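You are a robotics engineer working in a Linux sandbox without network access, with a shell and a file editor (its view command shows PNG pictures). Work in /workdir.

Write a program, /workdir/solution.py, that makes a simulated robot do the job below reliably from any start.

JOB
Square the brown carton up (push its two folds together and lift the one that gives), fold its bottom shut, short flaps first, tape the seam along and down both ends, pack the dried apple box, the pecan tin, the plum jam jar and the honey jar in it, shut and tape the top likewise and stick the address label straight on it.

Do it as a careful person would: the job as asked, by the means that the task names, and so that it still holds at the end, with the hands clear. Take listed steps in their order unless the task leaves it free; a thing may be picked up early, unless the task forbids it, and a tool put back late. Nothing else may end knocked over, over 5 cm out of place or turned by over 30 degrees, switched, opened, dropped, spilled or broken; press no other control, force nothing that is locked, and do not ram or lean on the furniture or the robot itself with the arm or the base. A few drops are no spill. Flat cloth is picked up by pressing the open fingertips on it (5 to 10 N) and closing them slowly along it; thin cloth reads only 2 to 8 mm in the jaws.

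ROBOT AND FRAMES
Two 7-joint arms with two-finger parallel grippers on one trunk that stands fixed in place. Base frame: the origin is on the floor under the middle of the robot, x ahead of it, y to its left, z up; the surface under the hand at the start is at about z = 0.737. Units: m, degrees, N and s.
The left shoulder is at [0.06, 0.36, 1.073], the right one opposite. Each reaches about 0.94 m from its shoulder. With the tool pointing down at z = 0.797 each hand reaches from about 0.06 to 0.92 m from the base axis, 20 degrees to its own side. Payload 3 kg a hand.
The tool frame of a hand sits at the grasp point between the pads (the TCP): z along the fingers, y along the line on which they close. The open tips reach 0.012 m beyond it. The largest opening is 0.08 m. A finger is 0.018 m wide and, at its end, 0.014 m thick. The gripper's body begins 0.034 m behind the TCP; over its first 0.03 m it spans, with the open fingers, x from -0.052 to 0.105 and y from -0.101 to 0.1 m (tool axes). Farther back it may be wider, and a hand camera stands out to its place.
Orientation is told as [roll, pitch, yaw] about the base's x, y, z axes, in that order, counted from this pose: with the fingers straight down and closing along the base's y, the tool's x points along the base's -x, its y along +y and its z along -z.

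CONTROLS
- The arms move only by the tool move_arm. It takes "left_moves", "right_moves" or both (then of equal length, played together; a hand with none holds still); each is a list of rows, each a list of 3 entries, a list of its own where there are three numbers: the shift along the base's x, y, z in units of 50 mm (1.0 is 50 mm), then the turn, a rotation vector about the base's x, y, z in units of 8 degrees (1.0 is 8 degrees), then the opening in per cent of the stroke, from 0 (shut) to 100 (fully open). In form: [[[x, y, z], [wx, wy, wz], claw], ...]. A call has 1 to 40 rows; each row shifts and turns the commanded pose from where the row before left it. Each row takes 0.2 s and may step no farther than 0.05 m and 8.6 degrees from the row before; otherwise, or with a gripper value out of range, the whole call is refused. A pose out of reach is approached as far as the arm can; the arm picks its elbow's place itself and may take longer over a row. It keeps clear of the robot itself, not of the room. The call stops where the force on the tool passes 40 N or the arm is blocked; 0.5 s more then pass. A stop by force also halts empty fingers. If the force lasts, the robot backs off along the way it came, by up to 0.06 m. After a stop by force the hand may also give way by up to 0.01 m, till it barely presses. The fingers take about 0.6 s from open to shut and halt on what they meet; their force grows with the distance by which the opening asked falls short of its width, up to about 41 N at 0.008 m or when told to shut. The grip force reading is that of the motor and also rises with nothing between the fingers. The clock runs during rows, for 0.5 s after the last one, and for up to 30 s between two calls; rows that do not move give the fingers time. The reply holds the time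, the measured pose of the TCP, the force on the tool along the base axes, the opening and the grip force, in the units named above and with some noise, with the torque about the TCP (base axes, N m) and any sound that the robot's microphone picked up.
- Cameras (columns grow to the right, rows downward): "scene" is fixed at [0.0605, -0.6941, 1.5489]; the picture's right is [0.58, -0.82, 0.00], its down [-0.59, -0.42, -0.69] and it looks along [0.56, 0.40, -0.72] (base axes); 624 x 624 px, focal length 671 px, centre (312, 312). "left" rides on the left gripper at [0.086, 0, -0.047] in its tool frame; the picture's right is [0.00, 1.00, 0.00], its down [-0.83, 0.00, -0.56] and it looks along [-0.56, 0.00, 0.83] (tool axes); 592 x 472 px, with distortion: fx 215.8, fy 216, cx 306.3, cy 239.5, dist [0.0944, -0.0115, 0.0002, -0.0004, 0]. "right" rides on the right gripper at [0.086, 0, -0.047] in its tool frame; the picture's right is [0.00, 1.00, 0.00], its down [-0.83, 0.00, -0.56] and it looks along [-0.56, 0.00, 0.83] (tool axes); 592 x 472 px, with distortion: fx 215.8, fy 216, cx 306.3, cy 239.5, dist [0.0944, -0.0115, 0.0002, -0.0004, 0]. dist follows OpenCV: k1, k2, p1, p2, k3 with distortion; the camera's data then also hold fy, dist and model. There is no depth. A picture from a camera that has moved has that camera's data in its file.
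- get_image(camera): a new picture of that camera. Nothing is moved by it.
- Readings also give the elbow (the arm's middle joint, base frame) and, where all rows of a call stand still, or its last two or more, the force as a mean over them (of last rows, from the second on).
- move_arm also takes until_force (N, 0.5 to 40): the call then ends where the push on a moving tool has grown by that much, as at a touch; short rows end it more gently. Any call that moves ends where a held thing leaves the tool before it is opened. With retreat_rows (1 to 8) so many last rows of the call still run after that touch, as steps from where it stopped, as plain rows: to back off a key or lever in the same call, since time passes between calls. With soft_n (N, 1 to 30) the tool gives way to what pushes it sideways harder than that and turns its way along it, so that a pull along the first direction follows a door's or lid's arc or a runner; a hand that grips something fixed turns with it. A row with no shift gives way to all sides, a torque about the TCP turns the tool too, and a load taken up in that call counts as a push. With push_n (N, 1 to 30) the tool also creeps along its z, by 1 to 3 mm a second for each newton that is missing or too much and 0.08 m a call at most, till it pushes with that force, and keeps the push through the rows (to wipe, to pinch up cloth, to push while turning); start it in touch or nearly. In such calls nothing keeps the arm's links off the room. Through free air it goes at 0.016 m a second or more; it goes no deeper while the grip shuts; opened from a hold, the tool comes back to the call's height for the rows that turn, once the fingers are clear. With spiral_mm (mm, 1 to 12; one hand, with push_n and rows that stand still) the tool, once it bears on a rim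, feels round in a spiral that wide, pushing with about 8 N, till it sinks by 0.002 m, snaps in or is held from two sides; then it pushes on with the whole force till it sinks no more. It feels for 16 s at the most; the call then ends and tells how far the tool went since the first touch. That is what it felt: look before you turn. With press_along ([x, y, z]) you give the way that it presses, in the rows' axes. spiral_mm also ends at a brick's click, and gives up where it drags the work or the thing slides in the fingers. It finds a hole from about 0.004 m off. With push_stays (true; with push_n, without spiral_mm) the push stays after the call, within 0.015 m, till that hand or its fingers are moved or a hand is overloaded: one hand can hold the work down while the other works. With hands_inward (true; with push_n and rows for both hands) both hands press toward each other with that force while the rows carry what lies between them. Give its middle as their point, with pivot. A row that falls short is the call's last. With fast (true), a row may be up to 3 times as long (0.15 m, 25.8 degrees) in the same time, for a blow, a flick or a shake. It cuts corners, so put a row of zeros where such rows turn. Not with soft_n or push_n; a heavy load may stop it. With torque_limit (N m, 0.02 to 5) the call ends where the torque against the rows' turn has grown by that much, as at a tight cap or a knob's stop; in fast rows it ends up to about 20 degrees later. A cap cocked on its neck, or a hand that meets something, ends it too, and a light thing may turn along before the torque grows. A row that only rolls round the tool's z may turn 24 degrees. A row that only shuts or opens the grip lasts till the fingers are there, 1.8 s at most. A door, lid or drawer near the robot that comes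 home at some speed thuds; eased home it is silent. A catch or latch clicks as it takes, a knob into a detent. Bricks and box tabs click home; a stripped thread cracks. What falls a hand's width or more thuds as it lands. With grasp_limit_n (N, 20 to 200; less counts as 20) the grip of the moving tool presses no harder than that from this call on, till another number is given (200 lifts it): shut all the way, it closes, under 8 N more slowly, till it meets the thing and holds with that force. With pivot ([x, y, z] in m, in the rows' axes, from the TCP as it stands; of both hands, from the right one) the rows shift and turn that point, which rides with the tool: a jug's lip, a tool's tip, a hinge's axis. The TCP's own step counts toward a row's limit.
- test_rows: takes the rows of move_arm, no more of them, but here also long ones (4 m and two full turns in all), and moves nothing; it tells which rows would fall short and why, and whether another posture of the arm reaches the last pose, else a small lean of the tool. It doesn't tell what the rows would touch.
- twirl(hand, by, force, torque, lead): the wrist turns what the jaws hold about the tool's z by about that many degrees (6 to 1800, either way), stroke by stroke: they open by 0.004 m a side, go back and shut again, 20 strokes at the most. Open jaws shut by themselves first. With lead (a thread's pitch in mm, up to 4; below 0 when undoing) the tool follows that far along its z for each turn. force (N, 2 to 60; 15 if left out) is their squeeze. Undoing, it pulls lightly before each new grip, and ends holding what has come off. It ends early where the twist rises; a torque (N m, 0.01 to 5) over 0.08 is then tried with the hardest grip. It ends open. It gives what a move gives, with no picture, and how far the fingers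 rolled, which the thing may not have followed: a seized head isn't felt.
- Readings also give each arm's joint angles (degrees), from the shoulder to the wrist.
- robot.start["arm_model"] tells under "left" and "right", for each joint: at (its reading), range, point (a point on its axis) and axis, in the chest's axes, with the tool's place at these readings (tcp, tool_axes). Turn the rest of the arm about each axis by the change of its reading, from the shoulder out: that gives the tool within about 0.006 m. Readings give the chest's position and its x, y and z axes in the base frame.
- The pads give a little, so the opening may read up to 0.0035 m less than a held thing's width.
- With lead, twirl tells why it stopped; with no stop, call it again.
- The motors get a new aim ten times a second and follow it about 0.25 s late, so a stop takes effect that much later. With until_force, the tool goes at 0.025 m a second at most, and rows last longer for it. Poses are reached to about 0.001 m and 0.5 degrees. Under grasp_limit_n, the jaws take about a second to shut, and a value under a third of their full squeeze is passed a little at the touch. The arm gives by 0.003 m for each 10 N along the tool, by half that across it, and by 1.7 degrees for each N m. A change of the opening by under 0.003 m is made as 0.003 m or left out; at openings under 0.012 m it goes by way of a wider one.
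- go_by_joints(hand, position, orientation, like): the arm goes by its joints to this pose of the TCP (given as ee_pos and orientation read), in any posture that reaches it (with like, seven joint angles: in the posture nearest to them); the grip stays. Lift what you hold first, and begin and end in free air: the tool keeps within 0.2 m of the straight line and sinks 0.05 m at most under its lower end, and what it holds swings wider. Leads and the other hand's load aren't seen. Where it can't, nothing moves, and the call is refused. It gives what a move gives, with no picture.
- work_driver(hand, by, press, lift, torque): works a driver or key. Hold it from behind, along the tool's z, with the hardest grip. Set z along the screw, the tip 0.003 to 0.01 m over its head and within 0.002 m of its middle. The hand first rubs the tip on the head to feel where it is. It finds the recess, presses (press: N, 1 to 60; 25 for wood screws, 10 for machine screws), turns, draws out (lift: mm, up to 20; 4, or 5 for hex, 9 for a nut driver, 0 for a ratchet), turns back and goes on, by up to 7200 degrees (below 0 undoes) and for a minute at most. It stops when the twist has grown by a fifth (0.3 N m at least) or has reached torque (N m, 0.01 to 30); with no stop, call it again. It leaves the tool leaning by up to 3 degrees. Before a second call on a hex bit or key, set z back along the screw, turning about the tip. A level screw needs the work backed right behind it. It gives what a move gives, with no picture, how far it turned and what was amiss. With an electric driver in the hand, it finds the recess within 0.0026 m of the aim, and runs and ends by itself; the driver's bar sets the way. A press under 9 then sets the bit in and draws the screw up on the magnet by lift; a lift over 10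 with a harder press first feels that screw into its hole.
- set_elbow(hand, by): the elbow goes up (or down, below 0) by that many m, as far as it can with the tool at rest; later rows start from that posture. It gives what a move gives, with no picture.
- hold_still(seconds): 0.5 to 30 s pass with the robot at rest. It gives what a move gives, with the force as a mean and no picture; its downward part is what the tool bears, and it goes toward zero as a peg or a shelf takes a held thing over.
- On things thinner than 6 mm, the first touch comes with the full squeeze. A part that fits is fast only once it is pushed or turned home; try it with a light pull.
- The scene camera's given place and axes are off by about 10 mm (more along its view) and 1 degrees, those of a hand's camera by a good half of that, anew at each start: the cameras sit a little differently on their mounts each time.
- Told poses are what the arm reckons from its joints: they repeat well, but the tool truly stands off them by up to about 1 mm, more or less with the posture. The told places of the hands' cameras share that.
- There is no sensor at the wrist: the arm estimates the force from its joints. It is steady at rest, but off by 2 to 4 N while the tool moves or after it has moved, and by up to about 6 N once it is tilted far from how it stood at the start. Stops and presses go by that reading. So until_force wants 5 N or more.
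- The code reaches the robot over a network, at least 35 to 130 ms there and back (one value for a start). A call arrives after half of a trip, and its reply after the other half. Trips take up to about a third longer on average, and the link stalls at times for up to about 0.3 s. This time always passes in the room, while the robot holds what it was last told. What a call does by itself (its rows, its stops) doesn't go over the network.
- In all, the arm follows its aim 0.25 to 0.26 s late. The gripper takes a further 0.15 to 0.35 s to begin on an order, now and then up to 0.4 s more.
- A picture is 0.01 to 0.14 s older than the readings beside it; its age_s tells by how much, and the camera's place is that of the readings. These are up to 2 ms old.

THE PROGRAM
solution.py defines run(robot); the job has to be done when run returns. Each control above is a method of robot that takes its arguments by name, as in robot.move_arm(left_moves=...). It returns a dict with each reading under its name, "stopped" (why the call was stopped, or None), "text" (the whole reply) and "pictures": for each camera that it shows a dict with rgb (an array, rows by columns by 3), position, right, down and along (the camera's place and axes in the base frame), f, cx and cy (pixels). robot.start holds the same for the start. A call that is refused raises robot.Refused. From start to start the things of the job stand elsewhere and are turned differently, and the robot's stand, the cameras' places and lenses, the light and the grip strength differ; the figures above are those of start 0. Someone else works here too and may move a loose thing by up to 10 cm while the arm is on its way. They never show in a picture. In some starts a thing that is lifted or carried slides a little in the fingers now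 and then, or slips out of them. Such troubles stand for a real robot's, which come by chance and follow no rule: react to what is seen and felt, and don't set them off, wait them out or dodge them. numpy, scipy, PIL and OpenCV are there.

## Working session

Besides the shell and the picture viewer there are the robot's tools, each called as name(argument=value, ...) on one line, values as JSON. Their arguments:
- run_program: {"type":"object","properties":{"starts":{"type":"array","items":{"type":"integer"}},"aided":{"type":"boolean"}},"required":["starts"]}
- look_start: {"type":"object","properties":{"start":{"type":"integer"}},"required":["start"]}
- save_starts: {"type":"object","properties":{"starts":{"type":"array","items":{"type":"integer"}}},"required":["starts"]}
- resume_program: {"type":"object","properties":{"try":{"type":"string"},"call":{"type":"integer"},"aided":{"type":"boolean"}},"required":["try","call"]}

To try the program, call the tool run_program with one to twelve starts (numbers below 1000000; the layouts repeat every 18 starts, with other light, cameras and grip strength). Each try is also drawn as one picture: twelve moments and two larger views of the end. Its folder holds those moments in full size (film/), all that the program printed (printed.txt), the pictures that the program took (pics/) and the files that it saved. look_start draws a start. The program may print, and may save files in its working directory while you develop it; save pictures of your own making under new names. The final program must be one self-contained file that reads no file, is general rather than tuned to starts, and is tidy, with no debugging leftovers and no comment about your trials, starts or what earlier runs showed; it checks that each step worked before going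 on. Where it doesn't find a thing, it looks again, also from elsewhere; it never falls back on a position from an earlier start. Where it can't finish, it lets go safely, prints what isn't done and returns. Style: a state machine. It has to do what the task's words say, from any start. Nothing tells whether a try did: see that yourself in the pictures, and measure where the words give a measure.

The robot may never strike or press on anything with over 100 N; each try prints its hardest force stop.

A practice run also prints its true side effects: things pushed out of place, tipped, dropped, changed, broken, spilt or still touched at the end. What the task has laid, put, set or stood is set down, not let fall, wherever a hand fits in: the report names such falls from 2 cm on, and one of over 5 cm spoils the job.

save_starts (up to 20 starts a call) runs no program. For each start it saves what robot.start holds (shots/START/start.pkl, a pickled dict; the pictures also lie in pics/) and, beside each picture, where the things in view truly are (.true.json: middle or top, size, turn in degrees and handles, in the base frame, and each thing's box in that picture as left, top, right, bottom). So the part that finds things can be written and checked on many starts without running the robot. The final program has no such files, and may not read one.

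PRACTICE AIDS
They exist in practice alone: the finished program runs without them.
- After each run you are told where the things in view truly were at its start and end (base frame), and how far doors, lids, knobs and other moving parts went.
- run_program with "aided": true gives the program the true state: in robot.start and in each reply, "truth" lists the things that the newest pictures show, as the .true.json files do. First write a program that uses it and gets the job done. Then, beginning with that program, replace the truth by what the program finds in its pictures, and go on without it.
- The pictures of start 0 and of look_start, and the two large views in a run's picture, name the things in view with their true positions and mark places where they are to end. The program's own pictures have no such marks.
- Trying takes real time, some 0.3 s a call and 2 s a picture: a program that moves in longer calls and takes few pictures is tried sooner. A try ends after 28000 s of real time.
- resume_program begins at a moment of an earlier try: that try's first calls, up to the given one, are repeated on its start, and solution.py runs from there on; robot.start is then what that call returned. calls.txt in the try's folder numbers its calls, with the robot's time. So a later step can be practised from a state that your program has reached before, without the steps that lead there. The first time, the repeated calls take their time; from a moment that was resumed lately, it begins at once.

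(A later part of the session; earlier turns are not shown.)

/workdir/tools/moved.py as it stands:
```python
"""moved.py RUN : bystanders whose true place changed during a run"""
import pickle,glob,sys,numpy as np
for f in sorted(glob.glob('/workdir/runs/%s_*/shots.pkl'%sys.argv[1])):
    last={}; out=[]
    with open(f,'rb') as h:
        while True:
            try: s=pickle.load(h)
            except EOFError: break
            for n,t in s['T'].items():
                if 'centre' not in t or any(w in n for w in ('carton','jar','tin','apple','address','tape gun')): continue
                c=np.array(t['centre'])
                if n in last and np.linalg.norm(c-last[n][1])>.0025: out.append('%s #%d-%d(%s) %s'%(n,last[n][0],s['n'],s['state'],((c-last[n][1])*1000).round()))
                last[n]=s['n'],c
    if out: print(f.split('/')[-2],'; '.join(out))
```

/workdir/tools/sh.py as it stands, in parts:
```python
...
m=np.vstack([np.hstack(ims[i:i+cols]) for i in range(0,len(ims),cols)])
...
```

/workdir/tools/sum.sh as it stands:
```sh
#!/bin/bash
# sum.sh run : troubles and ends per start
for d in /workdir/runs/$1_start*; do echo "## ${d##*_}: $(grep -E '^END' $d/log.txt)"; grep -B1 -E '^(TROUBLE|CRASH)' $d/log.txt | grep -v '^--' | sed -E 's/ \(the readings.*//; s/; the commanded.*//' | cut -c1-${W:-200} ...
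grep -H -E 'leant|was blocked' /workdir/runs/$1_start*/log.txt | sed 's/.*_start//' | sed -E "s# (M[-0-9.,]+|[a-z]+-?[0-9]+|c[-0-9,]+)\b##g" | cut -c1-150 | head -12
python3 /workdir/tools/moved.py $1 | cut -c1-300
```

```bash
cd /workdir && sed -n 1,380p src/i_job.py
```

```text
# --------------------------------------------------------------------------- the job

class Job(Worker):
    """A state machine: each state does one step, checks it and names the state that follows."""

    STEPS = {
        "survey": "find the things",
        "lay_out": "make room for the carton",
        "square": "square the carton up",
        "stand": "stand it bottom up",
        "fold_bottom_short": "fold the bottom's short flaps",
        "turn": "turn it for taping",
        "fold_bottom_long": "fold the bottom's long flaps",
        "tape_bottom": "tape the bottom",
        "flip": "turn it upright",
        "splay": "open it for packing",
        "pack": "pack the goods",
        "check_packed": "see that they are all in",
        "fold_top_short": "fold the top's short flaps",
        "fold_top_long": "fold the top's long flaps",
        "tape_top": "tape the top",
        "label": "lay the label on",
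        "press_label": "press the label down",
    }
    MOST_VISITS = {"lay_out": 14, "square": 12, "tape_bottom": 8, "pack": 20, "check_packed": 10, "tape_top": 8}

    def __init__(self, robot):
        super().__init__(robot)
        self.squaring, self.closing = squaring_sweep(), closing_sweep()
        self.spot = self.squared = self.gun_place = None
        self.shear, self.bends = 2, 0
        self.visits = dict.fromkeys(self.STEPS, 0)

    def run(self, state="survey"):
        while state != "done":
            self.visits[state] += 1
            try:
                if self.visits[state] > self.MOST_VISITS.get(state, 5):
                    return self.give_up(state)
                if self.held:
                    raise Trouble("a hand is not free")
                state = getattr(self, state)()
            except (Trouble, ValueError) as trouble:
                print(f"Trying to {self.STEPS[state]}: {trouble}")
                self.recover()
        self.park(*HANDS)
        print("The carton is packed, taped and labelled.")

    def recover(self):
        """Back both hands off, put down what they still hold and take them out of the way."""
        for action, hand in itertools.product((self.back_off, self.clear_away), HANDS):
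            try:
                action(hand)
            except Trouble as trouble:
                print(f"Backing off: {trouble}")

    def back_off(self, hand):
        place, axes = self.arms.pose(hand)
        if hand not in self.held and self.arms.claw[hand] == 0:
            self.arms.grip(hand, 40, grasp_limit_n=200)
        if place[2] < self.room.table + 0.25:
            self.arms.move({hand: [(place - 0.03 * axes[:, 2] + 0.01 * Z, axes)]}, 0.015)

    def clear_away(self, hand):
        if hand in self.held:
            self.arms.grip(hand, 0)
            if self.arms.opening(hand) > 0.015:
                self.put(hand, self.held[hand][1].pose)
            else:
                name, found, _ = self.release(hand)
                below = [*self.arms.pose(hand)[0][:2], found.yaw]
                self.room.things[name] = Found(found.shape, below, self.room.table, 0)
        self.park(hand)

    def give_up(self, state):
        self.recover()
        left = list(self.STEPS)[list(self.STEPS).index(state):]
        print("Not done: " + "; ".join(self.STEPS[step] for step in left))

    # ---- getting ready

    def survey(self):
        """Find the flat carton, calibrate the cameras on it, feel the table's height and map the things."""
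        views = self.overview()
        probes = [(np.vstack([frame(0.37, 0.235, 0.01, 3), frame(0.2, 0.1, 0.01, 2)]), "card", 0.5),
                  (frame(0.45, 0.315, 0, 3), "not card", 0.5)]
        poses = grid(span(0.62, 0.26, 0.02), span(-0.25, 0.4, 0.02), span(-90, 48, 6))
        flat = lying_carton(2)
        pose, _ = fit(views, lambda x: placed(flat, x, USUAL_TABLE), search(views, probes, poses, USUAL_TABLE)[0],
                      (0.02, 0.02, 5), "card", reaches=(14, 8))
        middle = vec(min(pose[0], 0.62), pose[1], USUAL_TABLE)
        for angles in ((75, 25), (0, 38), (-75, 25)):
            views += self.look(middle, 0.43, right=angles)
        for aside, angles in ((0.05, (-100, 30)), (0.03, (-50, 40)), (0.15, (10, 25))):
            views += self.look(middle + Y * aside, 0.46, left=angles)
        self.map_room(views, pose, 0.01)
        self.feel_table()
        self.map_room(views, self.carton.pose, 0.0001)
        return "lay_out"

    def map_room(self, views, pose, table_slack):
        flat, left, right = lying_carton(2), *self.arms.cameras.values()

        def model(x):
            left.mount, right.mount = x[4:10], x[10:]
            return placed(flat, x, x[3])

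        slack = [0.02, 0.02, 5, table_slack] + [0.005, 0.005, 0.01, 0.7, 0.7, 0.7] * 2
        best, edges = fit(views, model, [*pose, self.room.table, *np.zeros(12)], slack, "card", reaches=(12, 6, 3, 3))
        model(best)
        if edges < 0.5:
            raise Trouble("the flat carton is not in view")
        self.room = Room(best[3], table_outline(views, best[3]))
        self.note_carton(flat, best)
        self.locate(LEAFLET, views[2:6])
        self.gun_place = self.locate(GUN, views[1:5])
        for name in (LABEL, *GOODS):
            self.locate(name, [views[0], views[5], views[7]])

    def feel_table(self):
        room = self.room
        places = room.places(0.02, 0.05) + Z * (room.table + TIP)
        places = places[np.argsort(np.linalg.norm(places - self.carton.origin, axis=1))]
        pose = next(((place, DOWN) for place in places if self.fits("right", (place, DOWN), 0, None) > 0.02), None)
        if pose is None:
            raise Trouble("there is no free place on the table")
        self.park("left")
        self.travel({"right": raised(pose, 0.03)}, claw=0)
        self.arms.move({"right": [raised(pose, 0.01)]}, 0.01)
        if not self.arms.move({"right": [raised(pose, -0.015)]}, 0.0015, until_force=8):
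            raise Trouble("the table is not where it seemed to be")
        self.arms.press("right", 10)
        room.table = self.arms.pose("right")[0][2] - TIP
        self.lift("right", 0.08)

    def best_spot(self, sweep, spots, cost):
        spare, in_way = self.room.margins(sweep, spots)
        return spots[np.argmax(20 * np.minimum(spare, 0.022) - 0.03 * in_way - cost)]

    def cut_off(self, name):
        """Whether the carton on the work spot would keep both hands from a thing that one can take now."""
        carton, found = self.carton, self.room.things[name]
        self.note_carton(upright(-52, 0, 0, 0), self.spot)
        later = any(self.grasps(name, found, hand) for hand in HANDS)
        self.room.things[CARTON] = carton
        return not later and any(self.grasps(name, found, hand, room=-0.003) for hand in HANDS)

    def make_room(self, *uses):
        """Move the goods out of the room that sweeps need at their spots, and from where they would be cut off."""
        room = self.room
        uses += (hand_points(GUN_GRASP), [room.things[GUN].pose]),
        self.reserved = np.vstack([placed([points], spot, room.table)[0] for points, spots in uses for spot in spots])
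        for _ in range(6):
            middle = np.mean([room.things[name].origin for name in (LABEL, *GOODS) if name in room.things], 0)
            views = self.look(middle, 0.42, left=(-30, 12))
            gaps = {name: distance(self.reserved, self.locate(name, views).blocks[0]).min() for name in GOODS}
            if not any([self.shift_good(name) for name in reversed(GOODS) if gaps[name] < 0.006 or self.cut_off(name)]):
                break
        if min(gaps.values()) < 0:
            raise Trouble("the goods cannot be moved out of the way")

    def lay_out(self):
        """Choose where to work, clear that room and slide the flat carton there."""
        self.see_carton(lambda: lying_carton(2), [()], ())
        here = self.carton.pose
        spots = grid(span(0.58, 0.14, 0.01), span(-0.22, 0.22, 0.01), span(5, 25, 2.5))
        self.spot = self.best_spot(self.closing, spots, 0.002 * np.abs(spots[:, 2] - 5))
        spots = grid(span(here[0], 0.14, 0.02), span(here[1], 0.16, 0.02), span(here[2], 35, 5))
        good_enough = self.room.margins(self.squaring, here[None])[0][0] > 0.012 - 0.003 * self.visits["lay_out"]
        there = here if good_enough else self.best_spot(
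            self.squaring, spots, np.linalg.norm((spots - here) * (1, 1, 0.004), axis=1))
        self.squared = Frame(there, 0).moved(SQUARED_AT).pose
        self.make_room((solid_points(lying_carton(2)), np.linspace(here, there, 5)[1:]), (self.squaring.points, [there]),
                       (solid_points([block(0.25, 0.18, 0)]), np.linspace(self.squared, self.spot, 9)),
                       (self.closing.points, [self.spot]))
        if norm(there - here) == 0:
            return "square"
        self.park("left")
        self.slide("right", self.carton, (vec(-0.015, 0, 0.027), tool(-Z, -Y)), there, 12, 100)
        self.note_carton(lying_carton(2), there)
        return "lay_out"

    # ---- squaring

    def square(self):
        """Open the flat tube, then bend it past square, so that it springs back to square."""
        self.shear, = self.see_carton(lying_carton, [(shear,) for shear in (self.shear, 2, 20, 45, 70, 90)], [6])
        if self.shear > 88.5 - self.bends:
            return "stand"
        if self.shear < 6 and norm((self.carton.moved(SQUARED_AT).pose - self.squared)[:2]) > 0.025:
            return "lay_out"
        flat = self.carton.moved(WIDTH / 2 * (1 - cos(self.shear)))
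        if self.shear < 70:
            shift = np.clip(flat.local(self.squared)[0] - SQUARED_AT + SQUARE_SHIFT, 0.01, SQUARE_SHIFT)
            self.open_tube(flat, shift)
            self.bend_tube(flat, shift, stopped=True)
        else:
            shift = 0.007
            self.park("left")
            self.travel({"right": raised(flat(fold_lift(self.shear - 3, 0, 35, shift))[0], 0.03)}, claw=50)
            self.arms.move({"right": flat(fold_lift(self.shear, 0, 35, shift))}, 0.01)
            self.bend_tube(flat, shift, stopped=False)
        self.shear = 90
        return "square"

    def bend_tube(self, flat, shift, stopped):
        """Lead the upper right fold over to the left, pressing the tube on the table.

        Where the left hand stops the tube from sliding, it moves up the wall to stay there until past square.
        """
        def lead(shear, gap=0.002):
            paths = {"right": flat(raised(fold_lift(shear, 0.001, 35, shift), -depth))}
            if stopped and shear < 115:
                paths["left"] = flat(fold_stop(46, shift - gap, shear, 0.06))
            arms.move(paths, 0.01, touching=True)

        arms = self.arms
        depth = arms.press("right", 22 if stopped else 16)
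        if stopped:
            arms.move({"left": flat(*(fold_stop(lean, shift - 0.011, self.shear, rise)
                                      for lean, rise in ((23, 0), (25, 0.025), (46, 0.06))))}, 0.01)
        for shear in (85, 95) if stopped else (95,):
            lead(shear)
            depth += arms.press("right", 22)
        with contextlib.suppress(FellShort):
            lead(112, 0.04)
        self.note_carton(lying_carton(90), flat.moved(SQUARED_AT + shift - SQUARE_SHIFT).pose)
        self.park("left")
        arms.move({"right": flat(raised(fold_lift(125, 0.001, 35, shift), -0.026))}, 0.01)
        arms.press("right", 12)
        self.bends += 1
        arms.wait(6)
        arms.move({"right": flat(*(fold_lift(shear, -0.003, 35, shift) for shear in range(125, 74, -10)))}, 0.012,
                  touching=True)
        self.lift("right", 0.05)

    def open_tube(self, flat, shift):
        """Push the two folds together and lift the one that gives."""
        def fold(*stages, step):
            self.arms.move({"right": flat(*(fold_lift(*stage) for stage in stages))}, step)

        def stop(share):
            return fold_stop(np.interp(self.shear, (30, 40, 60, 77), (3, 5, 16, 23)), share * shift, self.shear)

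        first = fold_lift(2, -0.015, 15)
        if self.shear > 6:
            first = fold_lift(self.shear, 0, np.clip(self.shear - 10, 15, 35), 0.02)
        goals = dict(zip(HANDS, flat(stop(0), first)))
        self.travel({hand: raised(goal, 0.06) for hand, goal in goals.items()}, claw=50)
        self.arms.move({hand: [goal] for hand, goal in goals.items()}, 0.02)
        if self.shear <= 6:
            fold((2, 0.011, 15), step=0.003)
            fold((6, 0.013, 15), (10, 0.015, 15), step=0.005)
        elif self.shear < 30:
            fold((self.shear, 0.007, 15), step=0.005)
        if self.shear < 20:
            fold((20, 0.005, 15), step=0.01)
        rise = 0
        for shear, share in ((30, 0), (40, 0.375), (50, 0.75), (60, 1), (69, 1), (77, 1)):
            self.shear = max(shear, self.shear)
            poses = flat(stop(share), raised(fold_lift(self.shear, 0.001, min(35, self.shear - 8), share * shift), rise))
            self.arms.move({hand: [pose] for hand, pose in zip(HANDS, poses)}, 0.01)
            rise += max(0, self.arms.force("right")[2] - 16) / 4000

    def turn_in_clamp(self, clamp_pose, angle, lift, claw):
        """Clamp the carton between both hands, lift it, turn it about their line and set it down."""
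        squeeze = {"push_n": 10, "hands_inward": True, "touching": True}
        self.reach_across(clamp_pose("left", 0))
        self.approach(claw=claw, **{hand: raised(clamp_pose(hand, 0, 0, 0.035), 0.06) for hand in HANDS})
        self.both(clamp_pose, [(0, 0.04, 0.012), (0, 0, 0.012)], step=0.02)
        self.arms.raise_elbows(HANDS)
        self.both(clamp_pose, [(0,)], step=0.004)
        self.both(clamp_pose, [(0,)] * 8, **squeeze)
        turns = np.linspace(0, angle, angle // 8 + 2)
        with contextlib.suppress(FellShort):
            self.both(clamp_pose, [(0, 0.006), *((turned, lift) for turned in turns), (angle, 0.008)], step=0.025, **squeeze)
        self.both(clamp_pose, [(angle, 0.001)], step=0.003, **squeeze)
        self.both(clamp_pose, [(angle, 0.001, 0.02)], step=0.01)
        self.both(clamp_pose, [(angle, 0.05, 0.02), (angle, 0.07, 0.04)])

    def stand(self):
        def tube(standing, shear):
            return bottom_up(0, 0, 0, shear) if standing > 0.5 else lying_carton(shear)

        expected = int(self.carton.shape.size[2] > 0.2)
        if self.see_carton(tube, [(expected, 90), (1 - expected, 90)], (0.01, 3))[0] > 0.5:
            return "fold_bottom_short"
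        self.turn_in_clamp(stand_clamp, 90, 0.014, 35)
        self.note_carton(bottom_up(0, 0, 0), self.carton.pose)
        return "stand"

    # ---- the bottom

    def fold_bottom_short(self):
        """Fold both short flaps well past level and hold them, so that they stay down."""
        self.see_carton(bottom_up, [(0, 0, 0, 90), (0, 0, 70, 90)], (2, 2, 2, 3))
        self.approach(claw=100, **{hand: short_pair(hand, -10, 0.12) for hand in HANDS})
        self.both(short_pair, [(-12, 0.06)], step=0.02)
        self.both(short_pair, [(angle, 0.05) for angle in range(10, 116, 15)], step=0.015)
        self.both(short_pair, [(130, 0.045), (145, 0.042)], step=0.01)
        self.arms.wait(15)
        self.both(short_pair, [(125, 0.045), (100, 0.05), (70, 0.05), (10, 0.125)], step=0.02)
        return "turn"

    def turn(self):
        """Take a long flap and swing the carton to the work spot, with its seam pointing ahead."""
        if self.see_carton(bottom_up, [(0, 0, 87, 90), (0, 0, 0, 90)], (2, 2, 2, 3))[2] < 70:
            return "fold_bottom_short"
        if norm((self.carton.pose - self.spot) * (1, 1, 0.002)) < 0.004 * self.visits["turn"]:
            return "fold_bottom_long"
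        frames = [Frame(pose, self.room.table) for pose in np.linspace(self.carton.pose, self.spot, 20)]
        pinch = max((flap_pinch(-1, BOTTOM_HINGE, camera) for camera in (X, -X)),
                    key=lambda pose: min(ease("right", *f(pose)[0]) for f in frames))
        self.park("left")
        self.approach(right=raised(pinch, 0.05), claw=40)
        self.go(right=[pinch], step=0.02)
        self.arms.grip("right", 0, grasp_limit_n=200)
        self.arms.move({"right": [f(pinch)[0] for f in frames]}, 0.02)
        self.arms.grip("right", 40)
        self.lift("right", 0.06)
        self.note_carton(bottom_up(0, 0, 87), self.spot)
        return "turn"

    def push_long_flaps(self, hinge, stages):
        self.both(long_push, [(hinge, *stage) for stage in stages], step=0.015)

    def fold_bottom_long(self):
        if self.visits["fold_bottom_long"] > 1:
            self.see_carton(bottom_up, [(0, 0, 87), (53, 53, 87)], (6, 6, 2))
        self.approach(claw=100, **{hand: long_push(hand, BOTTOM_HINGE, -25, 0.12) for hand in HANDS})
        for angle in (-10, 10, 20, 30, 40):
            self.push_long_flaps(BOTTOM_HINGE, [(angle, 0.07)])
        self.push_long_flaps(BOTTOM_HINGE, [(50, 0.055), (65, 0.04), (80, 0.04), (90, 0.04)])
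        self.set_long_flaps(BOTTOM_HINGE, 0.04)
        return "tape_bottom"

    def set_long_flaps(self, hinge, radius):
        """Hold the long flaps shut for a while, so that they spring back less."""
        self.push_long_flaps(hinge, [(94, radius)])
        self.arms.wait(10)
        self.push_long_flaps(hinge, [(80, radius), (60, radius), (40, radius), (0, 0.08), (-25, 0.12)])

    def tape_bottom(self):
        return self.tape(BOTTOM_HINGE + BOARD / 2, lambda right, left: bottom_up(right, left, 88),
                         "fold_bottom_long", "tape_bottom", "flip")

    # ---- taping

    def tape(self, top, model, before, again, after):
        """Tape a seam unless it is taped, and lay the gun back as it lay; returns the state that follows."""
        flaps = min(self.see_carton(model, [(53, 53), (90, 90), (0, 0)], (6, 6)))
        taped, lost = self.visits[again] > 1 and self.tape_is_on(top), not self.room.things[GUN].trust
        if flaps < 35 and not taped:
            return before
        gun, place = self.locate(GUN), self.gun_place
        astray = norm((gun.pose - place.pose)[:2]) + abs(wrap(gun.yaw - place.yaw)) / 600 > 0.025
        if taped and not (lost or astray or is_tipped(GUN, gun)):
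            return after
        self.take(GUN, "right", gun_grasp)
        _, taken, _ = self.held["right"]
        moved_by_others = norm(taken.origin - gun.origin) > 0.03 and not (lost or astray)
        if moved_by_others:
            self.gun_place = taken
        if is_tipped(GUN, taken):
            self.turn_gun_over()
        elif not taped:
            self.approach(right=gun_pose(0.155, top + 0.1, 97))
            grasp = self.see_held_gun()
            try:
                self.lay_tape(top, grasp)
            finally:
                self.withdraw_gun(top)
            self.note_carton(model(90, 90), self.carton.pose)
        self.park("left")
        self.put("right", self.gun_place.pose)
        return again

    def turn_gun_over(self):
        """Hold the gun nose down; the left hand takes the handle's end, turns it round and hands it back."""
```

```bash
cd /workdir && sed -n 381,730p src/i_job.py
```

```text
        def level(place):
            return place, tool(heading(bearing(place - SHOULDER["right"]) + 55), Z)

        def hand_over(giver, taker, pose):
            arms.move({taker: [pose]}, 0.008)
            arms.grip(taker, 0)
            if abs(arms.opening(taker) - 0.022) > 0.005:
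                raise Trouble(f"the {taker} hand has missed the tape gun's handle")
            arms.grip(giver, 70)
            arms.move({giver: [backed(arms.pose(giver), 0.05 if giver == "left" else 0.11)]}, 0.02)

        arms, room = self.arms, self.room
        places = [place for place in room.places(0.02, 0.09) + Z * (room.table + 0.38)
                  if min(ease("right", *level(place)), reach("left", place + 0.14 * Z, DOWN)) > 0.02]
        place, axes = level(max(places, key=lambda p: room.clearance(p[None] - 0.3 * Z, room.things)))
        before, after = ((place + 0.086 * Z, tool(-Z, side * axes[:, 2])) for side in (1, -1))
        self.travel({"right": (place, axes)})
        self.travel({"left": raised(before, 0.05)}, claw=70)
        hand_over("right", "left", before)
        arms.move({"left": blend("left", before, after)})
        hand_over("left", "right", (place - 0.006 * Z, axes))
        self.held["right"] = GUN, self.gun_place, GUN_GRASP

    def see_held_gun(self):
        """The grasp as the left camera shows it: the gun may have slid or pivoted between the pads."""
        place, axes = self.arms.pose("right")
        _, found, _ = self.held["right"]

        def grasp(x):
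            return GUN_GRASP[0] + vec(x[0], 0, x[1]), rot(Y, x[2]) @ GUN_GRASP[1]

        views = [self.look(place - 0.13 * axes[:, 0], 0.3, left=(self.carton.yaw - yaw, 70))[0] for yaw in (90, 50)]
        best, edges = fit(views, lambda x: [in_tool(part, grasp(x)) @ axes.T + place for part in found.shape.solid],
                          np.zeros(3), (0.01, 0.003, 2), "orange red", "not orange red", (20, 10, 5, 3))
        log('   held gun', best * (1000, 1000, 1), '%.2f' % edges, 'true', held_truth(place, axes))  #DEV
        self.held["right"] = GUN, found, grasp(best)
        if edges < 0.25 or norm(best / (0.02, 0.01, 6)) > 1:
            raise Trouble("the tape gun has slid in the fingers")
        return self.held["right"][2]

    def lay_tape(self, top, grasp):
        """Up the far end, along the seam and down the near end, then tilt the gun to cut."""
        arms, carton, end = self.arms, self.carton, HALF_LENGTH

        def roll(stages, step):
            self.go(right=[rolling(x, top + z, facing, slope, grasp) for x, z, facing, slope in stages],
                    step=step, touching=True)
            log('      roller', self.roller() * 1000 - Z * top * 1000, rotvec(arms.pose("right")[1] @ arms.aim["right"][1].T) * 10)  #DEV
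            if arms.opening("right") > 0.026:
                raise Trouble("the tape gun has caught on the carton")

        def hold(pose_of, force):
            self.approach(left=pose_of(top, 0.07), claw=100)
            self.go(left=[pose_of(top, 0)], step=0.01)
            arms.press("left", force)

        def meet_wall(expected, z, facing, slope):
            """Close in on an end until the wrist gives; returns where its wall is."""
            free = arms.pose("right")[1]
            for x in expected + cos(facing) * np.arange(0.009, -0.012, -0.0025):
                roll([(x, z, facing, slope)], 0.004)
                if abs(rotvec(arms.pose("right")[1] @ free.T) @ carton.axes[:, 1]) > 0.55:
                    return self.roller()[0] - cos(facing) * (ROLLER_RADIUS + 0.0012)
            raise Trouble("the roller did not meet the carton's end")

        hold(seam_hold, 25)
        self.go(right=[gun_pose(0.147, top + z, 97, grasp) for z in (0.02, -0.046)], step=0.02)
        roll([(end + 0.018, -0.046, 0, 97)], 0.004)
        far = meet_wall(end, -0.046, 0, 97)
        near = far - 2 * end + 0.002
        roll([(far, 0, 0, 97)], 0.01)
        roll([(far, 0, 20, 88), (far, 0.001, 50, 78), (far, 0.003, 70, 75), (far - 0.005, 0.005, 90, 75)], 0.012)
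        if not self.go(right=[gun_pose(far - 0.005, top, 75, grasp)], step=0.001, until_force=7):
            raise Trouble("the roller did not meet the flaps")
        higher = self.roller()[2] + 0.001 - ROLLER_RADIUS - top
        log('   far %.1f higher %.1f' % (far * 1000, higher * 1000))  #DEV
        grasp[0][0] -= 0.7 * higher
        roll([(0.11, 0, 90, 75), (0.08, 0, 90, 85), (0.05, 0, 90, 95), (0.02, 0, 90, 100)], 0.008)
        self.go(left=[seam_hold(top, 0.035)], step=0.02)
        self.go(left=[(vec(-0.05, 0.15, top + 0.07), seam_hold(top, 0)[1])])
        hold(edge_hold, 20)
        roll([(x, 0, 90, slope) for x, slope in np.linspace((0.02, 100), (-0.1, 40), 11)], 0.025)
        roll([(near + 0.004, 0, 90, 40), (near - 0.005, 0.005, 120, 40), (near - 0.011, 0.002, 150, 38),
              (near - 0.013, -0.012, 180, 35)], 0.008)
        near = meet_wall(near, -0.012, 180, 35)
        log('   near %.1f' % (near * 1000))  #DEV
        roll([(near, -0.043, 180, 33)], 0.008)
        arms.heard = ""
        for slope in range(39, 58, 3):
            roll([(near, -0.043, 180, slope)], 0.02)
            if "snap" in arms.heard:
                break

    def roller(self):
        """Where the held gun's roller is, in the carton's frame."""
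        place, axes = self.arms.pose("right")
        return self.carton.local(place + axes @ in_tool(ROLLER, self.held["right"][2]))

    def withdraw_gun(self, top):
        """Take the gun off the carton, and only then the hand that holds the carton down."""
        (x, _, z), grasp = self.roller(), self.held["right"][2]
        clear = np.clip(np.sign(x), -0.155, 0.148) if z < top + 0.005 else x
        place, axes = self.arms.pose("right")
        self.arms.move({"right": [(place + self.carton.axes @ vec(np.clip(clear - x, -0.012, 0.02), 0, 0.004), axes)]}, 0.015)
        slopes = (55, 80) if x < 0 else (97, 97)
        self.go(right=[gun_pose(clear, max(z, top + rise), slope, grasp) for rise, slope in zip((0.02, 0.07), slopes)],
                step=0.015)
        self.lift("left", 0.08)

    def tape_is_on(self, top):
        """Whether tape stands out from the card on both flaps all along the seam, and down both ends."""
        carton, ends = self.carton, (-HALF_LENGTH, HALF_LENGTH)
        views = [self.look(carton.at(x, 0, top), 0.22, right=(carton.yaw + yaw, 35))[0] for x, yaw in zip(ends, (0, 170))]

        def contrast(view, points):
            beside = points + np.sign(points) * Y * 0.045
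            hue = hues(cv2.blur(view.rgb, (3, 3)))
            on, off = (view.lookup(hue, view.project(carton.origin + p @ carton.axes.T)) for p in (points, beside))
            return np.linalg.norm(on - off, axis=1)

        seam = np.maximum(*(contrast(view, grid(span(0, 0.1, 0.02), (-0.011, 0.011), [top])) for view in views))
        tabs = [contrast(view, grid([x], (-0.008, 0.008), top - vec(0.022, 0.028, 0.034))) for view, x in zip(views, ends)]
        log('   tape', np.sort(seam)[:4] * 100, [np.sort(t)[[0, 3]] * 100 for t in tabs])  #DEV
        return min(np.percentile(part, 15) for part in (seam, *tabs)) > 0.13

    def flip(self):
        """Turn the carton over, unless its dark inside shows already."""
        views = self.look_at_carton(BOTTOM_HINGE)
        self.see_carton(lambda: bottom_up(90, 90, 90), [()], (), views)
        top, = placed([grid(span(0, 0.1, 0.02), span(0, 0.06, 0.02), [BOTTOM_HINGE])], self.carton.pose, self.room.table)
        log('   dark', [view.lookup(view.mask("dark"), view.project(top)).mean() for view in views])  #DEV
        if np.mean([view.lookup(view.mask("dark"), view.project(top)) for view in views]) > 0.3:
            return "splay"
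        self.make_room((self.closing.points, [self.carton.pose]))
        self.see_carton(lambda: bottom_up(90, 90, 90), [()], ())
        self.turn_in_clamp(flip_clamp, 180, 0.05, 60)
        self.note_carton(upright(*OPEN), self.carton.moved(FLIP_SHIFT).pose)
        return "flip"

    # ---- packing

    def see_top_flaps(self):
        """The angles of the top's right, left, far and near flap."""
        guesses = [(right, left, far, near) for far, near in ((0, 0), (0, 78), (78, 78)) for right, left in ((-52, 0), (0, 0))]
        return self.see_carton(upright, guesses + [(-52, 53, 85, 85), (53, 53, 85, 85)], (8, 4, 4, 4))

    def splay(self):
        """Bend the right flap out of the hand's way while the left hand steadies the carton."""
        self.see_top_flaps()
        self.approach(left=flap_brace(0, 0.05), claw=40)
        self.go(left=[flap_brace(0)], step=0.02)
        self.arms.grip("left", 0, grasp_limit_n=200)
        self.go(left=[flap_brace(4)])
        self.approach(right=splay_push(7, 0.125, 12), claw=100)
        self.go(right=[splay_push(14, 0.06, 12), splay_push(0, 0.06, 12), splay_push(-15, 0.06, 12)], step=0.02)
        self.go(right=[splay_push(angle, 0.06) for angle in (-30, -45, -60, -75, -85)], step=0.02)
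        self.arms.wait(6)
        self.go(right=[splay_push(angle, 0.06) for angle in (-60, -40, -25)] + [splay_push(-25, 0.14)], step=0.02)
        self.go(left=[flap_brace(0)])
        self.arms.grip("left", 40)
        self.go(left=[flap_brace(0, 0.06)])
        self.packing, self.reserved = True, self.reserved[:0]
        self.note_carton(upright(-52, 0, 0, 0), self.carton.pose)
        return "pack" if self.see_top_flaps()[0] < -35 else "splay"

    def pack(self):
        """Pack the next of the goods. One that has slipped into the carton is taken out again if it can be."""
        name = GOODS[len(self.packed)]

        def choose(found):
            for grasp in self.grasps(name, found, "right", packing=True, room=0):
                return grasp
            raise Trouble(f"the right hand cannot take the {name} where it is")

        found = self.locate(name)
        if self.is_inside(found.origin) or not self.grasps(name, found, "right", packing=True):
            if self.shift_good(name, for_packing=True):
                return "pack"
            if self.is_inside(found.origin):
                return self.count_packed(name)
            raise Trouble(f"no hand can take the {name}")
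        self.see_top_flaps()
        self.park("left")
        grasp = self.take(name, "right", choose)
        if name in JAR_LEAN:
            self.pack_jar(1 if name == JAM else -1, JAR_LEAN[name], grasp[0][2])
        else:
            self.pack_box(-1 if name == APPLES else 1, grasp[0][2])
        return "check_packed"

    def check_packed(self):
        name = GOODS[len(self.packed)]
        for along, away in ((0, 0.3), (0.06, 0.36), (-0.06, 0.36)):
            views = self.look(self.carton.at(along, 0, 0), away, right=(self.carton.yaw - 90, 5))
            found = self.match(name, views, self.carton.origin)
            if found.trust > 0.45 and self.is_inside(found.origin):
                self.room.things[name] = found
                return self.count_packed(name)
        return "pack"

    def count_packed(self, name):
        self.packed.append(name)
        self.packing = len(self.packed) < len(GOODS)
        return "pack" if self.packing else "fold_top_short"

    def lower_gently(self, pose):
        if self.go(right=[pose], step=0.005, until_force=15):
            self.go(right=[raised(pose, 0.2)], step=0.02)
            raise Trouble("something lies in the way in the carton")

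    def pack_box(self, end, height):
        """Set the box down as near its end of the carton as the hand gets, then push it the rest."""
        along, lean, push_lean = (0.019, 0, 8) if end > 0 else (0.026, 12, 0)
        floor = height + 0.013
        self.approach(right=box_slot(end, along - 0.016, 0.245, lean))
        self.go(right=[box_slot(end, along - 0.016, floor + 0.05, lean)], step=0.016)
        self.lower_gently(box_slot(end, along - 0.016, floor + 0.012, lean))
        self.go(right=[box_slot(end, along, floor + z, lean) for z in (0.005, 0)], step=0.015)
        self.release("right", 85)
        behind = by_tips(*box_slot(end, along + TIP * sin(lean) - 0.045, 0.024, push_lean))
        self.go(right=[box_slot(end, along - 0.008, floor + 0.032, lean)], step=0.015)
        self.go(right=[raised(behind, height + 0.003)], claw=0)
        self.arms.grip("right", 0)
        self.go(right=[behind, box_slot(end, 0.008, 0.036, push_lean / 3)], step=0.008)
        for claw in (50, 100):
            self.arms.grip("right", claw)
        self.go(right=[box_slot(end, 0.013, 0.036)])
        self.go(right=[box_slot(end, 0, 0.045), box_slot(end, 0, 0.23)], claw=90)

    def pack_jar(self, side, lean, height):
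        self.approach(right=jar_slot(side, lean, 0.265))
        self.go(right=[jar_slot(side, lean, height + 0.065)], step=0.016)
        self.lower_gently(jar_slot(side, lean, height + 0.015))
        self.go(right=[jar_slot(side, lean, height + 0.005)], step=0.005)
        self.release("right", 85)
        self.go(right=[jar_slot(side, lean, 0.24)])

    # ---- the top

    def fold_top_short(self):
        for end in (-1, 1):
            self.see_top_flaps()
            self.park("left")
            self.approach(right=raised(short_push(end, -10, 0.085, 45), 0.06), claw=40)
            self.go(right=[short_push(end, -10, 0.085, 45)], step=0.03)
            for stage in ((10, 0.085, 45), (25, 0.085, 42), (40, 0.085, 40), (60, 0.07, 28), (75, 0.06, 10)):
                with contextlib.suppress(FellShort):
                    self.go(right=[short_push(end, *stage)], step=0.012)
            for stage in ((90, 0.05), (110, 0.04), (128, 0.04)):
                self.go(right=[short_push(end, *stage)], step=0.012)
            self.arms.wait(6)
            self.go(right=[short_push(end, *stage) for stage in ((100, 0.04), (80, 0.04), (50, 0.06), (20, 0.14))],
                    step=0.02)
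        return "fold_top_long"

    def fold_top_long(self):
        """The right hand holds the short flaps down until the left flap lies over them, then folds its own."""
        def push(hand, *stages):
            self.go(**{hand: [long_push(hand, TOP_HINGE, *stage) for stage in stages]}, step=0.012)

        if min(self.see_top_flaps()[2:]) < 55:
            return "fold_top_short"
        ready = long_push("left", TOP_HINGE, -25, 0.08, 88)
        self.reach_across(ready)
        self.approach(left=ready, claw=100)
        self.approach(right=short_hold(0.11), claw=100)
        self.go(right=[short_hold(0.04)])
        self.go(right=[short_hold(-0.004)], step=0.01)
        for angle, radius in ((0, 0.078), (15, 0.078), (30, 0.076), (42, 0.07)):
            push("left", (angle, radius, 88))
        place, axes = short_hold(0)
        self.go(right=[(place + vec(0, -0.01, 0.03), axes), (place + vec(0, -0.15, 0.13), axes)])
        push("left", (60, 0.062, 75), (80, 0.055, 60), (90, 0.052))
        self.arms.press("left", 20)
        self.approach(right=raised(long_push("right", TOP_HINGE, -75, 0.105, 75), 0.06))
        push("right", (-75, 0.105, 75), (-65, 0.075, 75))
        for pair in ((-45, -30), (-15, 0), (15, 30), (45, 60), (75, 90)):
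            push("right", *((a, min(0.072, 0.09 - a * 0.00045), min(75, 110 - a * 0.6)) for a in pair))
        self.set_long_flaps(TOP_HINGE, 0.05)
        self.note_carton(upright(53, 53, 80, 80), self.carton.pose)
        return "tape_top"

    def tape_top(self):
        return self.tape(TOP_HINGE + BOARD / 2, lambda right, left: upright(right, left, 85, 85),
                         "fold_top_long", "tape_top", "label")

    # ---- the label

    def label(self):
        feeder = self.room.things[LABEL]
        hand, camera = max(itertools.product(HANDS, (Y, -Y)), key=lambda way: min(
            self.fits(way[0], feeder(label_pinch(-0.04, 0.01, way[1]))[0], 50, LABEL),
            ease(way[0], *feeder(label_pinch(0, 0.03, way[1]))[0]),
            ease(way[0], *self.carton(label_lay(-0.02, 0.1, 50, way[1]))[0]), 0.03))
        views = [self.look(feeder.at(-0.02, 0, FEEDER_HEIGHT), 0.24, **{hand: (feeder.yaw + yaw, 30)})[0]
                 for yaw in (35, -35)]
        feeder = self.locate(LABEL, views)

        def pinch(*stages, **options):
            self.arms.move({hand: feeder(*(label_pinch(*stage, camera) for stage in stages))}, **options)

        self.travel({hand: feeder(label_pinch(-0.04, 0.08, camera))[0]}, claw=50)
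        pinch((-0.03, 0.01))
        pinch((0, 0.01), step=0.01)
        pinch((0.003, 0.017), claw=0, step=0.001, grasp_limit_n=20)
        self.arms.wait(0.5)
        pinch((0, 0.04), (-0.03, 0.07), step=0.01)
        pinch((-0.08, 0.16), step=0.02)
        self.arms.move({hand: blend(hand, self.arms.pose(hand), self.carton(label_lay(-0.014, 0.13, 55, camera))[0])}, 0.03)
        self.go(**{hand: [label_lay(0.061 - np.sqrt(0.109 ** 2 - height ** 2), height, lean, camera)
                          for height, lean in ((0.09, 53), (0.07, 50), (0.05, 46), (0.035, 44))]}, step=0.01)
        place, axes = label_lay(-0.046, 0.026, 42, camera)
        self.go(**{hand: [(place, axes)]}, step=0.004)
        up = axes[:, 1] * np.sign(axes[2, 1])
        self.go(**{hand: [(place + up * 0.006, axes)]}, claw=15, step=0.002, grasp_limit_n=200)
        self.go(**{hand: [(place + up * 0.02, axes)]}, claw=50, step=0.005)
        self.go(**{hand: [(place + up * 0.02 - X * 0.035, axes)]}, step=0.004)
        self.go(**{hand: [(place + up * 0.02 + vec(-0.055, 0, 0.05), axes)]}, step=0.01)
        self.see_laid_label()
        return "press_label"

    def see_laid_label(self):
        middle = self.carton.at(0, 0.04, TOP_HINGE + BOARD / 2)
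        places = grid(span(middle[0], 0.08, 0.01), span(middle[1], 0.08, 0.01), [0])
        for yaw in (0, 70, -70):
            found = LAID_LABEL.find(self.look(middle, 0.24, right=(self.carton.yaw + yaw, 15)), middle[2], places)
            log('   label', self.carton.local(found.origin) * 1000, '%.1f trust %.2f' % (found.yaw - self.carton.yaw, found.trust), true_pose(LABEL) is not None and (found.pose - true_pose(LABEL)) * (1000, 1000, 1))  #DEV
            if found.trust > SURE:
                return found
        raise Trouble("the label is not on the carton")

    def press_label(self):
        label = self.see_laid_label()
        for along in (0, 0.023, 0.046, -0.023, -0.046):
            pose, = label((vec(along, 0, TIP + 0.003), DOWN))
            self.travel({"right": raised(pose, 0.022)}, claw=35)
            self.arms.move({"right": [pose]}, 0.012)
            self.arms.press("right", 10)
            self.lift("right", 0.03)
        self.see_laid_label()
        return "done"


def run(robot):
    Job(robot).run()
```

```bash
cd /workdir && cat src/z_dev.py; ls runs/074_start1033; ls runs/074_start1033/pics | head -30
```

```text
# ======================================================================= DEV ONLY
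import pickle, base64, time, traceback, sys, zlib
np.set_printoptions(precision=1, suppress=True, linewidth=200)
TR = {}; FRESH = {}; NC = [0]; SHOTS = []
def log(*a):
    with open('log.txt', 'a') as f: print(*a, file=f)
def _f(v, k=1, d=0): return ','.join('%.*f' % (d, x * k) for x in v)
def _angles():
    return ' '.join(''.join(w[0] for w in n.split()[2:]) + '%d' % t['now'] for n, t in sorted(FRESH.items()) if 'now' in t and 'carton' in n and abs(t['now']) >= 2 and abs(t['now'] - 90) > 1 and 'back wall' not in n and 'right wall' not in n)
def _carton():
    t = FRESH.get('brown carton')
    return 'c%s y%.0f t%d' % (_f(t['centre'], 1000), t['yaw'], t['tilt']) if t else ''
def _take(r):
    tr = r.get('truth') or []
    if isinstance(tr, dict): tr = tr['things']
    FRESH.clear(); FRESH.update({t['name']: t for t in tr}); TR.update(FRESH)
def _where():
    f = sys._getframe(2); out = []
    while f:
        if isinstance(f.f_locals.get('self'), Worker) and f.f_code.co_name not in ('go', 'both', 'run', 'wrapped', 'push_long_flaps', 'roll', 'push', 'pinch'): out.append(f.f_code.co_name)
        f = f.f_back
    return out[0] if out and out[0] != 'travel' else '>' + (out[1] if len(out) > 1 else '')
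_call = Arms.call
def call(self, control, **k):
    NC[0] += 1
    try: r = _call(self, control, **k)
    except Trouble as e: log('#%d REFUSED' % NC[0], str(e)[:200]); raise
    _take(r)
    if control == 'get_image':
        h = k['camera']; p = dict(r['pictures'][h]); p['rgb'] = cv2.imencode('.png', np.asarray(p['rgb']))[1]
        with open('shots.pkl', 'ab') as f: pickle.dump(dict(n=NC[0], hand=h, pic=p, pose=self.pose(h), w=self.opening(h), T=dict(FRESH), tag=_where(), state=STATE[0]), f)
        log('#%d pic' % NC[0], h); return r
    hs = [h for h in HANDS if h + '_moves' in k or k.get('hand') == h or control == 'hold_still']
    s = ' | '.join('%s %s F%s w%.0f' % (h[0].upper(), _f(r[h + '_ee_pos'], 1000), _f(r[h + '_force']), r[h + '_grip_width'] * 1000) + (' M%s' % _f(r[h + '_moment'], 1, 1) if norm(r[h + '_moment']) > .45 else '') + (' e%.0f' % (1000 * norm(self.aim[h][0] - self.pose(h)[0])) if control == 'move_arm' and len(k[h + '_moves']) < 40 and norm(self.aim[h][0] - self.pose(h)[0]) > .003 else '') for h in hs)
    extra = ' '.join(l for l in r['text'].split('\n') if not l.startswith(('left_', 'right_', 'chest', 't:')) and 'joints allow' not in l and ' so far' not in l)
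    log('#%d' % NC[0], _where(), s, _angles(), _carton(), ('!! ' + extra[:230]) if extra.strip() and control != 'set_elbow' else '', '' if control in ('move_arm', 'hold_still') else control.upper())
    if 'reach' in extra or control == 'set_elbow' or control == 'go_by_joints' or any(r[h + '_joint angles'][5] < -5 or r[h + '_elbow'][2] < 1.15 for h in hs): log('    joints', *[_f(r[h + '_joint angles']) for h in hs])
    return r
Arms.call = call
def true_pose(name):
    t = FRESH.get({GUN: 'red tape gun'}.get(name, name)) or TR.get({GUN: 'red tape gun'}.get(name, name))
    if not t: return None
    p = vec(*t['centre'][:2], t['yaw'] + (90 if name in (LABEL, LEAFLET) else 0))
    p[:2] += (rot(Z, p[2]) @ {GUN: vec(.036, .0095 * cos(t['tilt']), 0), LEAFLET: vec(-.091, 0, 0)}.get(name, 0 * X))[:2]
    return p
def held_truth(place, axes):
    t = FRESH.get('red tape gun')
    return t and (GUN_GRASP[1] @ ((vec(*t['centre']) - place) @ axes) + GUN_GRASP[0]) * 1000 - (-36, -9.5, 29)
_match = Worker.match
def match(self, name, *a, **k):
    m = _match(self, name, *a, **k); p = true_pose(name)
    log('   see', name, _f(m.pose, 1, 3), 'trust %.2f' % m.trust, 'shape%d' % SHAPES[name].index(m.shape), '' if p is None else 'err %s %.1f' % (_f(m.pose[:2] - p[:2], 1000), 0 if 'jar' in name else wrap(m.yaw - p[2], 180)), 'tilt%d' % TR[name]['tilt'] if TR.get(name, {}).get('tilt', 0) > 5 and name != LEAFLET else '')
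    return m
Worker.match = match
_see = Worker.see_carton
def see_carton(self, *a, **k):
    r = _see(self, *a, **k); c = self.carton; s = ''
    for a, b in (('brown carton left wall', 'brown carton right wall'), ('brown carton', 'brown carton back wall')):
        if a in FRESH and b in FRESH: s = 'err %s' % _f(c.pose[:2] - (vec(*FRESH[a]['centre']) + FRESH[b]['centre'])[:2] / 2, 1000)
    if 'brown carton' in FRESH: s += ' yaw %.1f' % wrap(c.yaw - FRESH['brown carton']['yaw'], 180)
    log('   see carton', _f(c.pose, 1, 3), r, 'trust %.2f' % c.trust, s, '|', _angles()); return r
Worker.see_carton = see_carton
STATE = ['']
def dump(job):
    d = {k: v for k, v in job.__dict__.items() if k not in ('arms', 'room', 'squaring', 'closing', 'held', 'reserved')}
    d['gun_place'] = job.gun_place and job.gun_place.pose
    d['cams'] = {h: c.__dict__ for h, c in job.arms.cameras.items()}; d['claw'] = job.arms.claw
    d['room'] = job.room.table, job.room.top, {n: (f.pose, f.shape.solid if n == CARTON else SHAPES[n].index(f.shape)) for n, f in job.room.things.items()}
    return base64.b64encode(zlib.compress(pickle.dumps(d))).decode()
def load(job, text):
    d = pickle.loads(zlib.decompress(base64.b64decode(text)))
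    for h, c in d.pop('cams').items(): job.arms.cameras[h].__dict__.update({'card_hue': vec(.19, -.51), **c})
    job.packing = d.get('packing', False); d.pop('res', 0); d.pop('flip_shift', 0)
    job.arms.claw = d.pop('claw'); z, top, things = d.pop('room'); job.room = Room(z, top)
    for n, (p, s) in things.items():
        if n == CARTON: job.note_carton(s, p)
        else: job.room.things[n] = Found(SHAPES[n][s], p, z, 1)
    d['gun_place'] = Found(SHAPES[GUN][0], things[GUN][0] if d['gun_place'] is None else d['gun_place'], z, 1) if GUN in things or d['gun_place'] is not None else None
    d.pop('visits'); job.__dict__.update(d)
def _wrap(name):
    inner = getattr(Job, name)
    def wrapped(self):
        STATE[0] = name
        log('== %s @%d t%.0f real%.0f' % (name, NC[0], self.arms.reading['t'], time.time() - T0))
        with open('states.txt', 'a') as f: print(NC[0], name, dump(self), file=f)
        if name == STOP: raise SystemExit
        try: return inner(self)
        except Trouble as e:
            log('TROUBLE', name, e); NT[0] += 1
            if NT[0] > MAXT: raise SystemExit
            raise
    setattr(Job, name, wrapped)
for _n in Job.STEPS: _wrap(_n)
_feel = Job.feel_table
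def feel(self):
    z = self.room.table; _feel(self); t = TR.get('red tape gun') or TR.get('pecan tin')
    if t: log('   table seen %.1f felt %.1f' % tuple(1000 * (v - t['foot_top_z'][0]) for v in (z, self.room.table)))
Job.feel_table = feel
T0 = time.time(); NT = [0]; STOP = None; RESUME = None; MAXT = 2
def run(robot):
    _take(robot.start); job = Job(robot)
    try:
        if RESUME: NC[0] = RESUME[0]; load(job, RESUME[2]); job.run(RESUME[1])
        else: job.run()
    except SystemExit: pass
    except Exception: log('CRASH', traceback.format_exc())
    log('END', STATE[0], 't%.0f real%.0f' % (job.arms.reading['t'], time.time() - T0))
calls.txt
film
film.png
log.txt
pics
printed.txt
shots.pkl
solution.py
states.txt
000_left.json
000_left.png
000_right.json
000_right.png
000_scene.json
000_scene.png
002_left.json
002_left.png
003_right.json
003_right.png
007_right.json
007_right.png
010_right.json
010_right.png
012_right.json
012_right.png
018_left.json
018_left.png
020_left.json
020_left.png
023_left.json
023_left.png
037_right.json
037_right.png
039_right.json
039_right.png
055_right.json
055_right.png
057_right.json
057_right.png
```

```bash
cd /workdir && cat tools/sh.py; grep -n -A12 "SLIP" runs/074_start1033/log.txt | cut -c1-170 | head -30; grep -n -A12 "SLIP" runs/074_start1022/log.txt | cut -c1-170 | head -20; grep -n -A30 "SLIP" runs/074_start1023/log.txt | cut -c1-250 | head -36; tools/sum.sh 073 | tail -22
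```

```text
"""sh.py RUN cols scale n n n ... : sheet of raw shots"""
import sys,pickle,cv2,numpy as np
out={}
with open('/workdir/runs/%s/shots.pkl'%sys.argv[1],'rb') as f:
    while True:
        try: s=pickle.load(f); out[s['n']]=s
        except EOFError: break
cols,scale=int(sys.argv[2]),float(sys.argv[3]); ns=[int(a) if int(a)>0 else list(out)[int(a)] for a in sys.argv[4:]] or list(out)
ims=[cv2.putText(cv2.imdecode(out[n]['pic']['rgb'],1),str(n),(5,25),0,.8,(255,255,0),2) for n in ns]; ims+=[ims[0]*0]*(-len(ims)%cols)
m=np.vstack([np.hstack(ims[i:i+cols]) for i in range(0,len(ims),cols)])
cv2.imwrite('/workdir/view/m.png',cv2.resize(m,None,fx=scale,fy=scale,interpolation=cv2.INTER_AREA)[...,::-1])
58:SLIP h 0.22
59-#37 clear_away R 593,-580,1064 F-0,-0,-0 w0    
60-#38 release R 593,-580,1064 F-0,-0,0 w70    
61-#39 >park R 390,-640,1100 F0,0,0 w70    
62-#40 park R 390,-640,1100 F0,0,0 w70    GO_BY_JOINTS
63-    joints -13,-23,-24,136,-10,66,-32
64-== lay_out @40 t79 real89
65-#41 >look R 588,-577,1045 F1,-0,0 w80    
66-#42 pic right
67-   see tape gun 0.736,-0.705,361.398 trust 0.44 shape1 err 22,-15 4.4 
68-#43 >look R 614,-502,1044 F1,0,1 w80    
69-#44 pic right
70-   see tape gun 0.733,-0.708,358.673 trust 0.40 shape1 err 19,-17 1.7 
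57:SLIP h 0.24
58-#36 clear_away R 533,-719,1076 F-0,-1,-1 w0    
59-#37 release R 532,-719,1076 F-0,-1,-1 w70    
60-#38 >park R 390,-640,1100 F-0,-1,0 w70    
61-== lay_out @38 t75 real85
62-#39 >look R 528,-715,1030 F-2,-2,-1 w80    
63-#40 pic right
64-   see tape gun 0.582,-0.909,320.425 trust 0.23 shape0 err 35,43 -1.6 
65-#41 >look R 613,-501,1031 F-2,-1,-2 w80 lw2   
66-#42 pic right
67-   see tape gun 0.581,-0.908,317.913 trust 0.29 shape0 err 34,43 -4.1 
68-#43 >look R 677,-206,1030 F0,-0,1 w80 lw2   
69-#44 pic right
57:SLIP h 0.19
58-#35 clear_away R 728,-726,1030 F-2,-0,-1 w0    
59-#36 release R 728,-726,1030 F-1,-0,-1 w70    
60-#37 >park R 390,-640,1099 F-1,-1,0 w70    
61-== lay_out @37 t77 real86
62-#38 >look R 662,-690,1027 F-1,-1,-1 w80    
63-#39 pic right
64-   see tape gun 0.849,-0.684,35.973 trust 0.91 shape0 err 2,-0 -0.0 
65-#40 >take R 759,-741,894 F-0,0,-1 w80 e59   !! right hand out of reach, approached as far as the arm can: row 9 (row 9: the arm is stretched; short by 0.012 m and 3.0 degrees) 
66-    joints -30,73,6,26,-6,84,-47
67-#41 >take R 761,-742,893 F-1,0,1 w80 e57   !! right hand out of reach, approached as far as the arm can: row 2 (row 2: the arm is stretched; short by 0.017 m and 4.0 degrees) 
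68-    joints -30,75,6,23,-6,84,-48
69-TROUBLE lay_out the right hand did not get where it was sent
70-#42 back_off R 760,-740,925 F-1,0,1 w80 e9   !! right hand out of reach, approached as far as the arm can: row 3 (row 3: the arm is stretched; short by 0.007 m and 0.0 degrees) 
71-    joints -29,69,2,29,-2,84,-49
72-#43 >park R 390,-640,1099 F-0,0,0 w80    
73-== lay_out @43 t89 real98
74-#44 >look R 739,-639,1013 F-1,-0,0 w80    
75-#45 pic right
76-   see tape gun 0.848,-0.683,35.874 trust 0.87 shape0 err 1,1 -0.1 
77-#46 >take R 777,-724,895 F-0,-0,0 w80 e57   !! right hand out of reach, approached as far as the arm can: row 8 (row 8: the arm is stretched; short by 0.012 m and 3.0 degrees) 
78-    joints -28,72,4,28,-5,80,-46
79-#47 >take R 777,-725,893 F-0,0,-2 w80 e56   !! right hand out of reach, approached as far as the arm can: row 2 (row 2: the arm is stretched; short by 0.017 m and 5.0 degrees) 
80-    joints -28,72,5,29,-5,80,-46
81-TROUBLE lay_out the right hand did not get where it was sent
82-#48 back_off R 776,-724,933 F0,-1,0 w80    
83-    joints -28,72,4,24,-4,85,-47
84-#49 >park R 762,-722,938 F-0,-1,-0 w80 e414   !! right hand out of reach, approached as far as the arm can: row 2 (row 2: joint 4 at its end (1 is at the shoulder); short by 0.018 m and 1.0 degrees) 
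85-    joints -27,81,-1,6,0,94,-47
86-#50 >park R 761,-721,940 F-1,1,-1 w80 e412   !! right hand out of reach, approached as far as the arm can: row 2 (row 2: joint 4 at its end (1 is at the shoulder); short by 0.037 m and 2.0 degrees) 
87-    joints -27,81,-1,5,0,94,-47
TROUBLE square stopped in row 4 (right hand): the force on the tool passed its limit at 40 N
## start1032: END press_label t1423 real1790
## start1033: END tape_bottom t588 real746
#175 >approach R 593,-580,938 F0,1,-0 w0 e622 fbf53 c583,-196,885 y15 t90 !! heard: thud stopped in row 5 (right hand): the held thing left the tool
TROUBLE tape_bottom stopped in row 5 (right hand): the held thing left the tool
   see tape gun 0.580,0.262,1.058 trust 0.01 shape0 err -114,839 -37.9 
TROUBLE tape_bottom the tape gun is nowhere to be seen
   see tape gun 0.580,0.261,1.094 trust 0.01 shape0 err -98,828 -35.9 
TROUBLE tape_bottom the tape gun is nowhere to be seen
   see tape gun 0.580,0.262,1.185 trust 0.01 shape0 err -85,820 -32.8 
TROUBLE tape_bottom the tape gun is nowhere to be seen
   see tape gun 0.580,0.262,1.469 trust 0.01 shape0 err -70,809 -29.5 
TROUBLE tape_bottom the tape gun is nowhere to be seen
## start1036: END press_label t1214 real1580
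    joints -13,57,44,127,-43,-10,-33 41,1,-26,144,-45,52,-44
TROUBLE square stopped in row 2 (right hand): the force on the tool passed its limit at 40 N
#475 take R 626,-516,790 F-2,-2,0 w0 ftf53 ltf88 lw87 rtf88 c562,-282,783 y-171 t90 !! stopped in row 3 (right hand): the held thing left the tool
TROUBLE tape_top stopped in row 3 (right hand): the held thing left the tool
## start1038: END press_label t1136 real1459
## start1042: END press_label t1185 real1523
#92 bend_tube L 596,-83,780 F-0,3,-1 w40 e25 lw76 c634,-207,741 y-73 t0 !! stopped in row 6 (right hand): the force on the tool passed its limit at 40 N
TROUBLE square stopped in row 6 (right hand): the force on the tool passed its limit at 40 N
```

```bash
cd /workdir && python3 tools/sh.py 074_start1033 2 1 42 44 && cp view/m.png view/m1.png && python3 tools/sh.py 074_start1022 2 1 40 42 && python3 -c "
import cv2,numpy as np
cv2.imwrite('view/m.png',np.vstack([cv2.imread('view/m1.png'),cv2.imread('view/m.png')]))"
```

```text
(no output)
```

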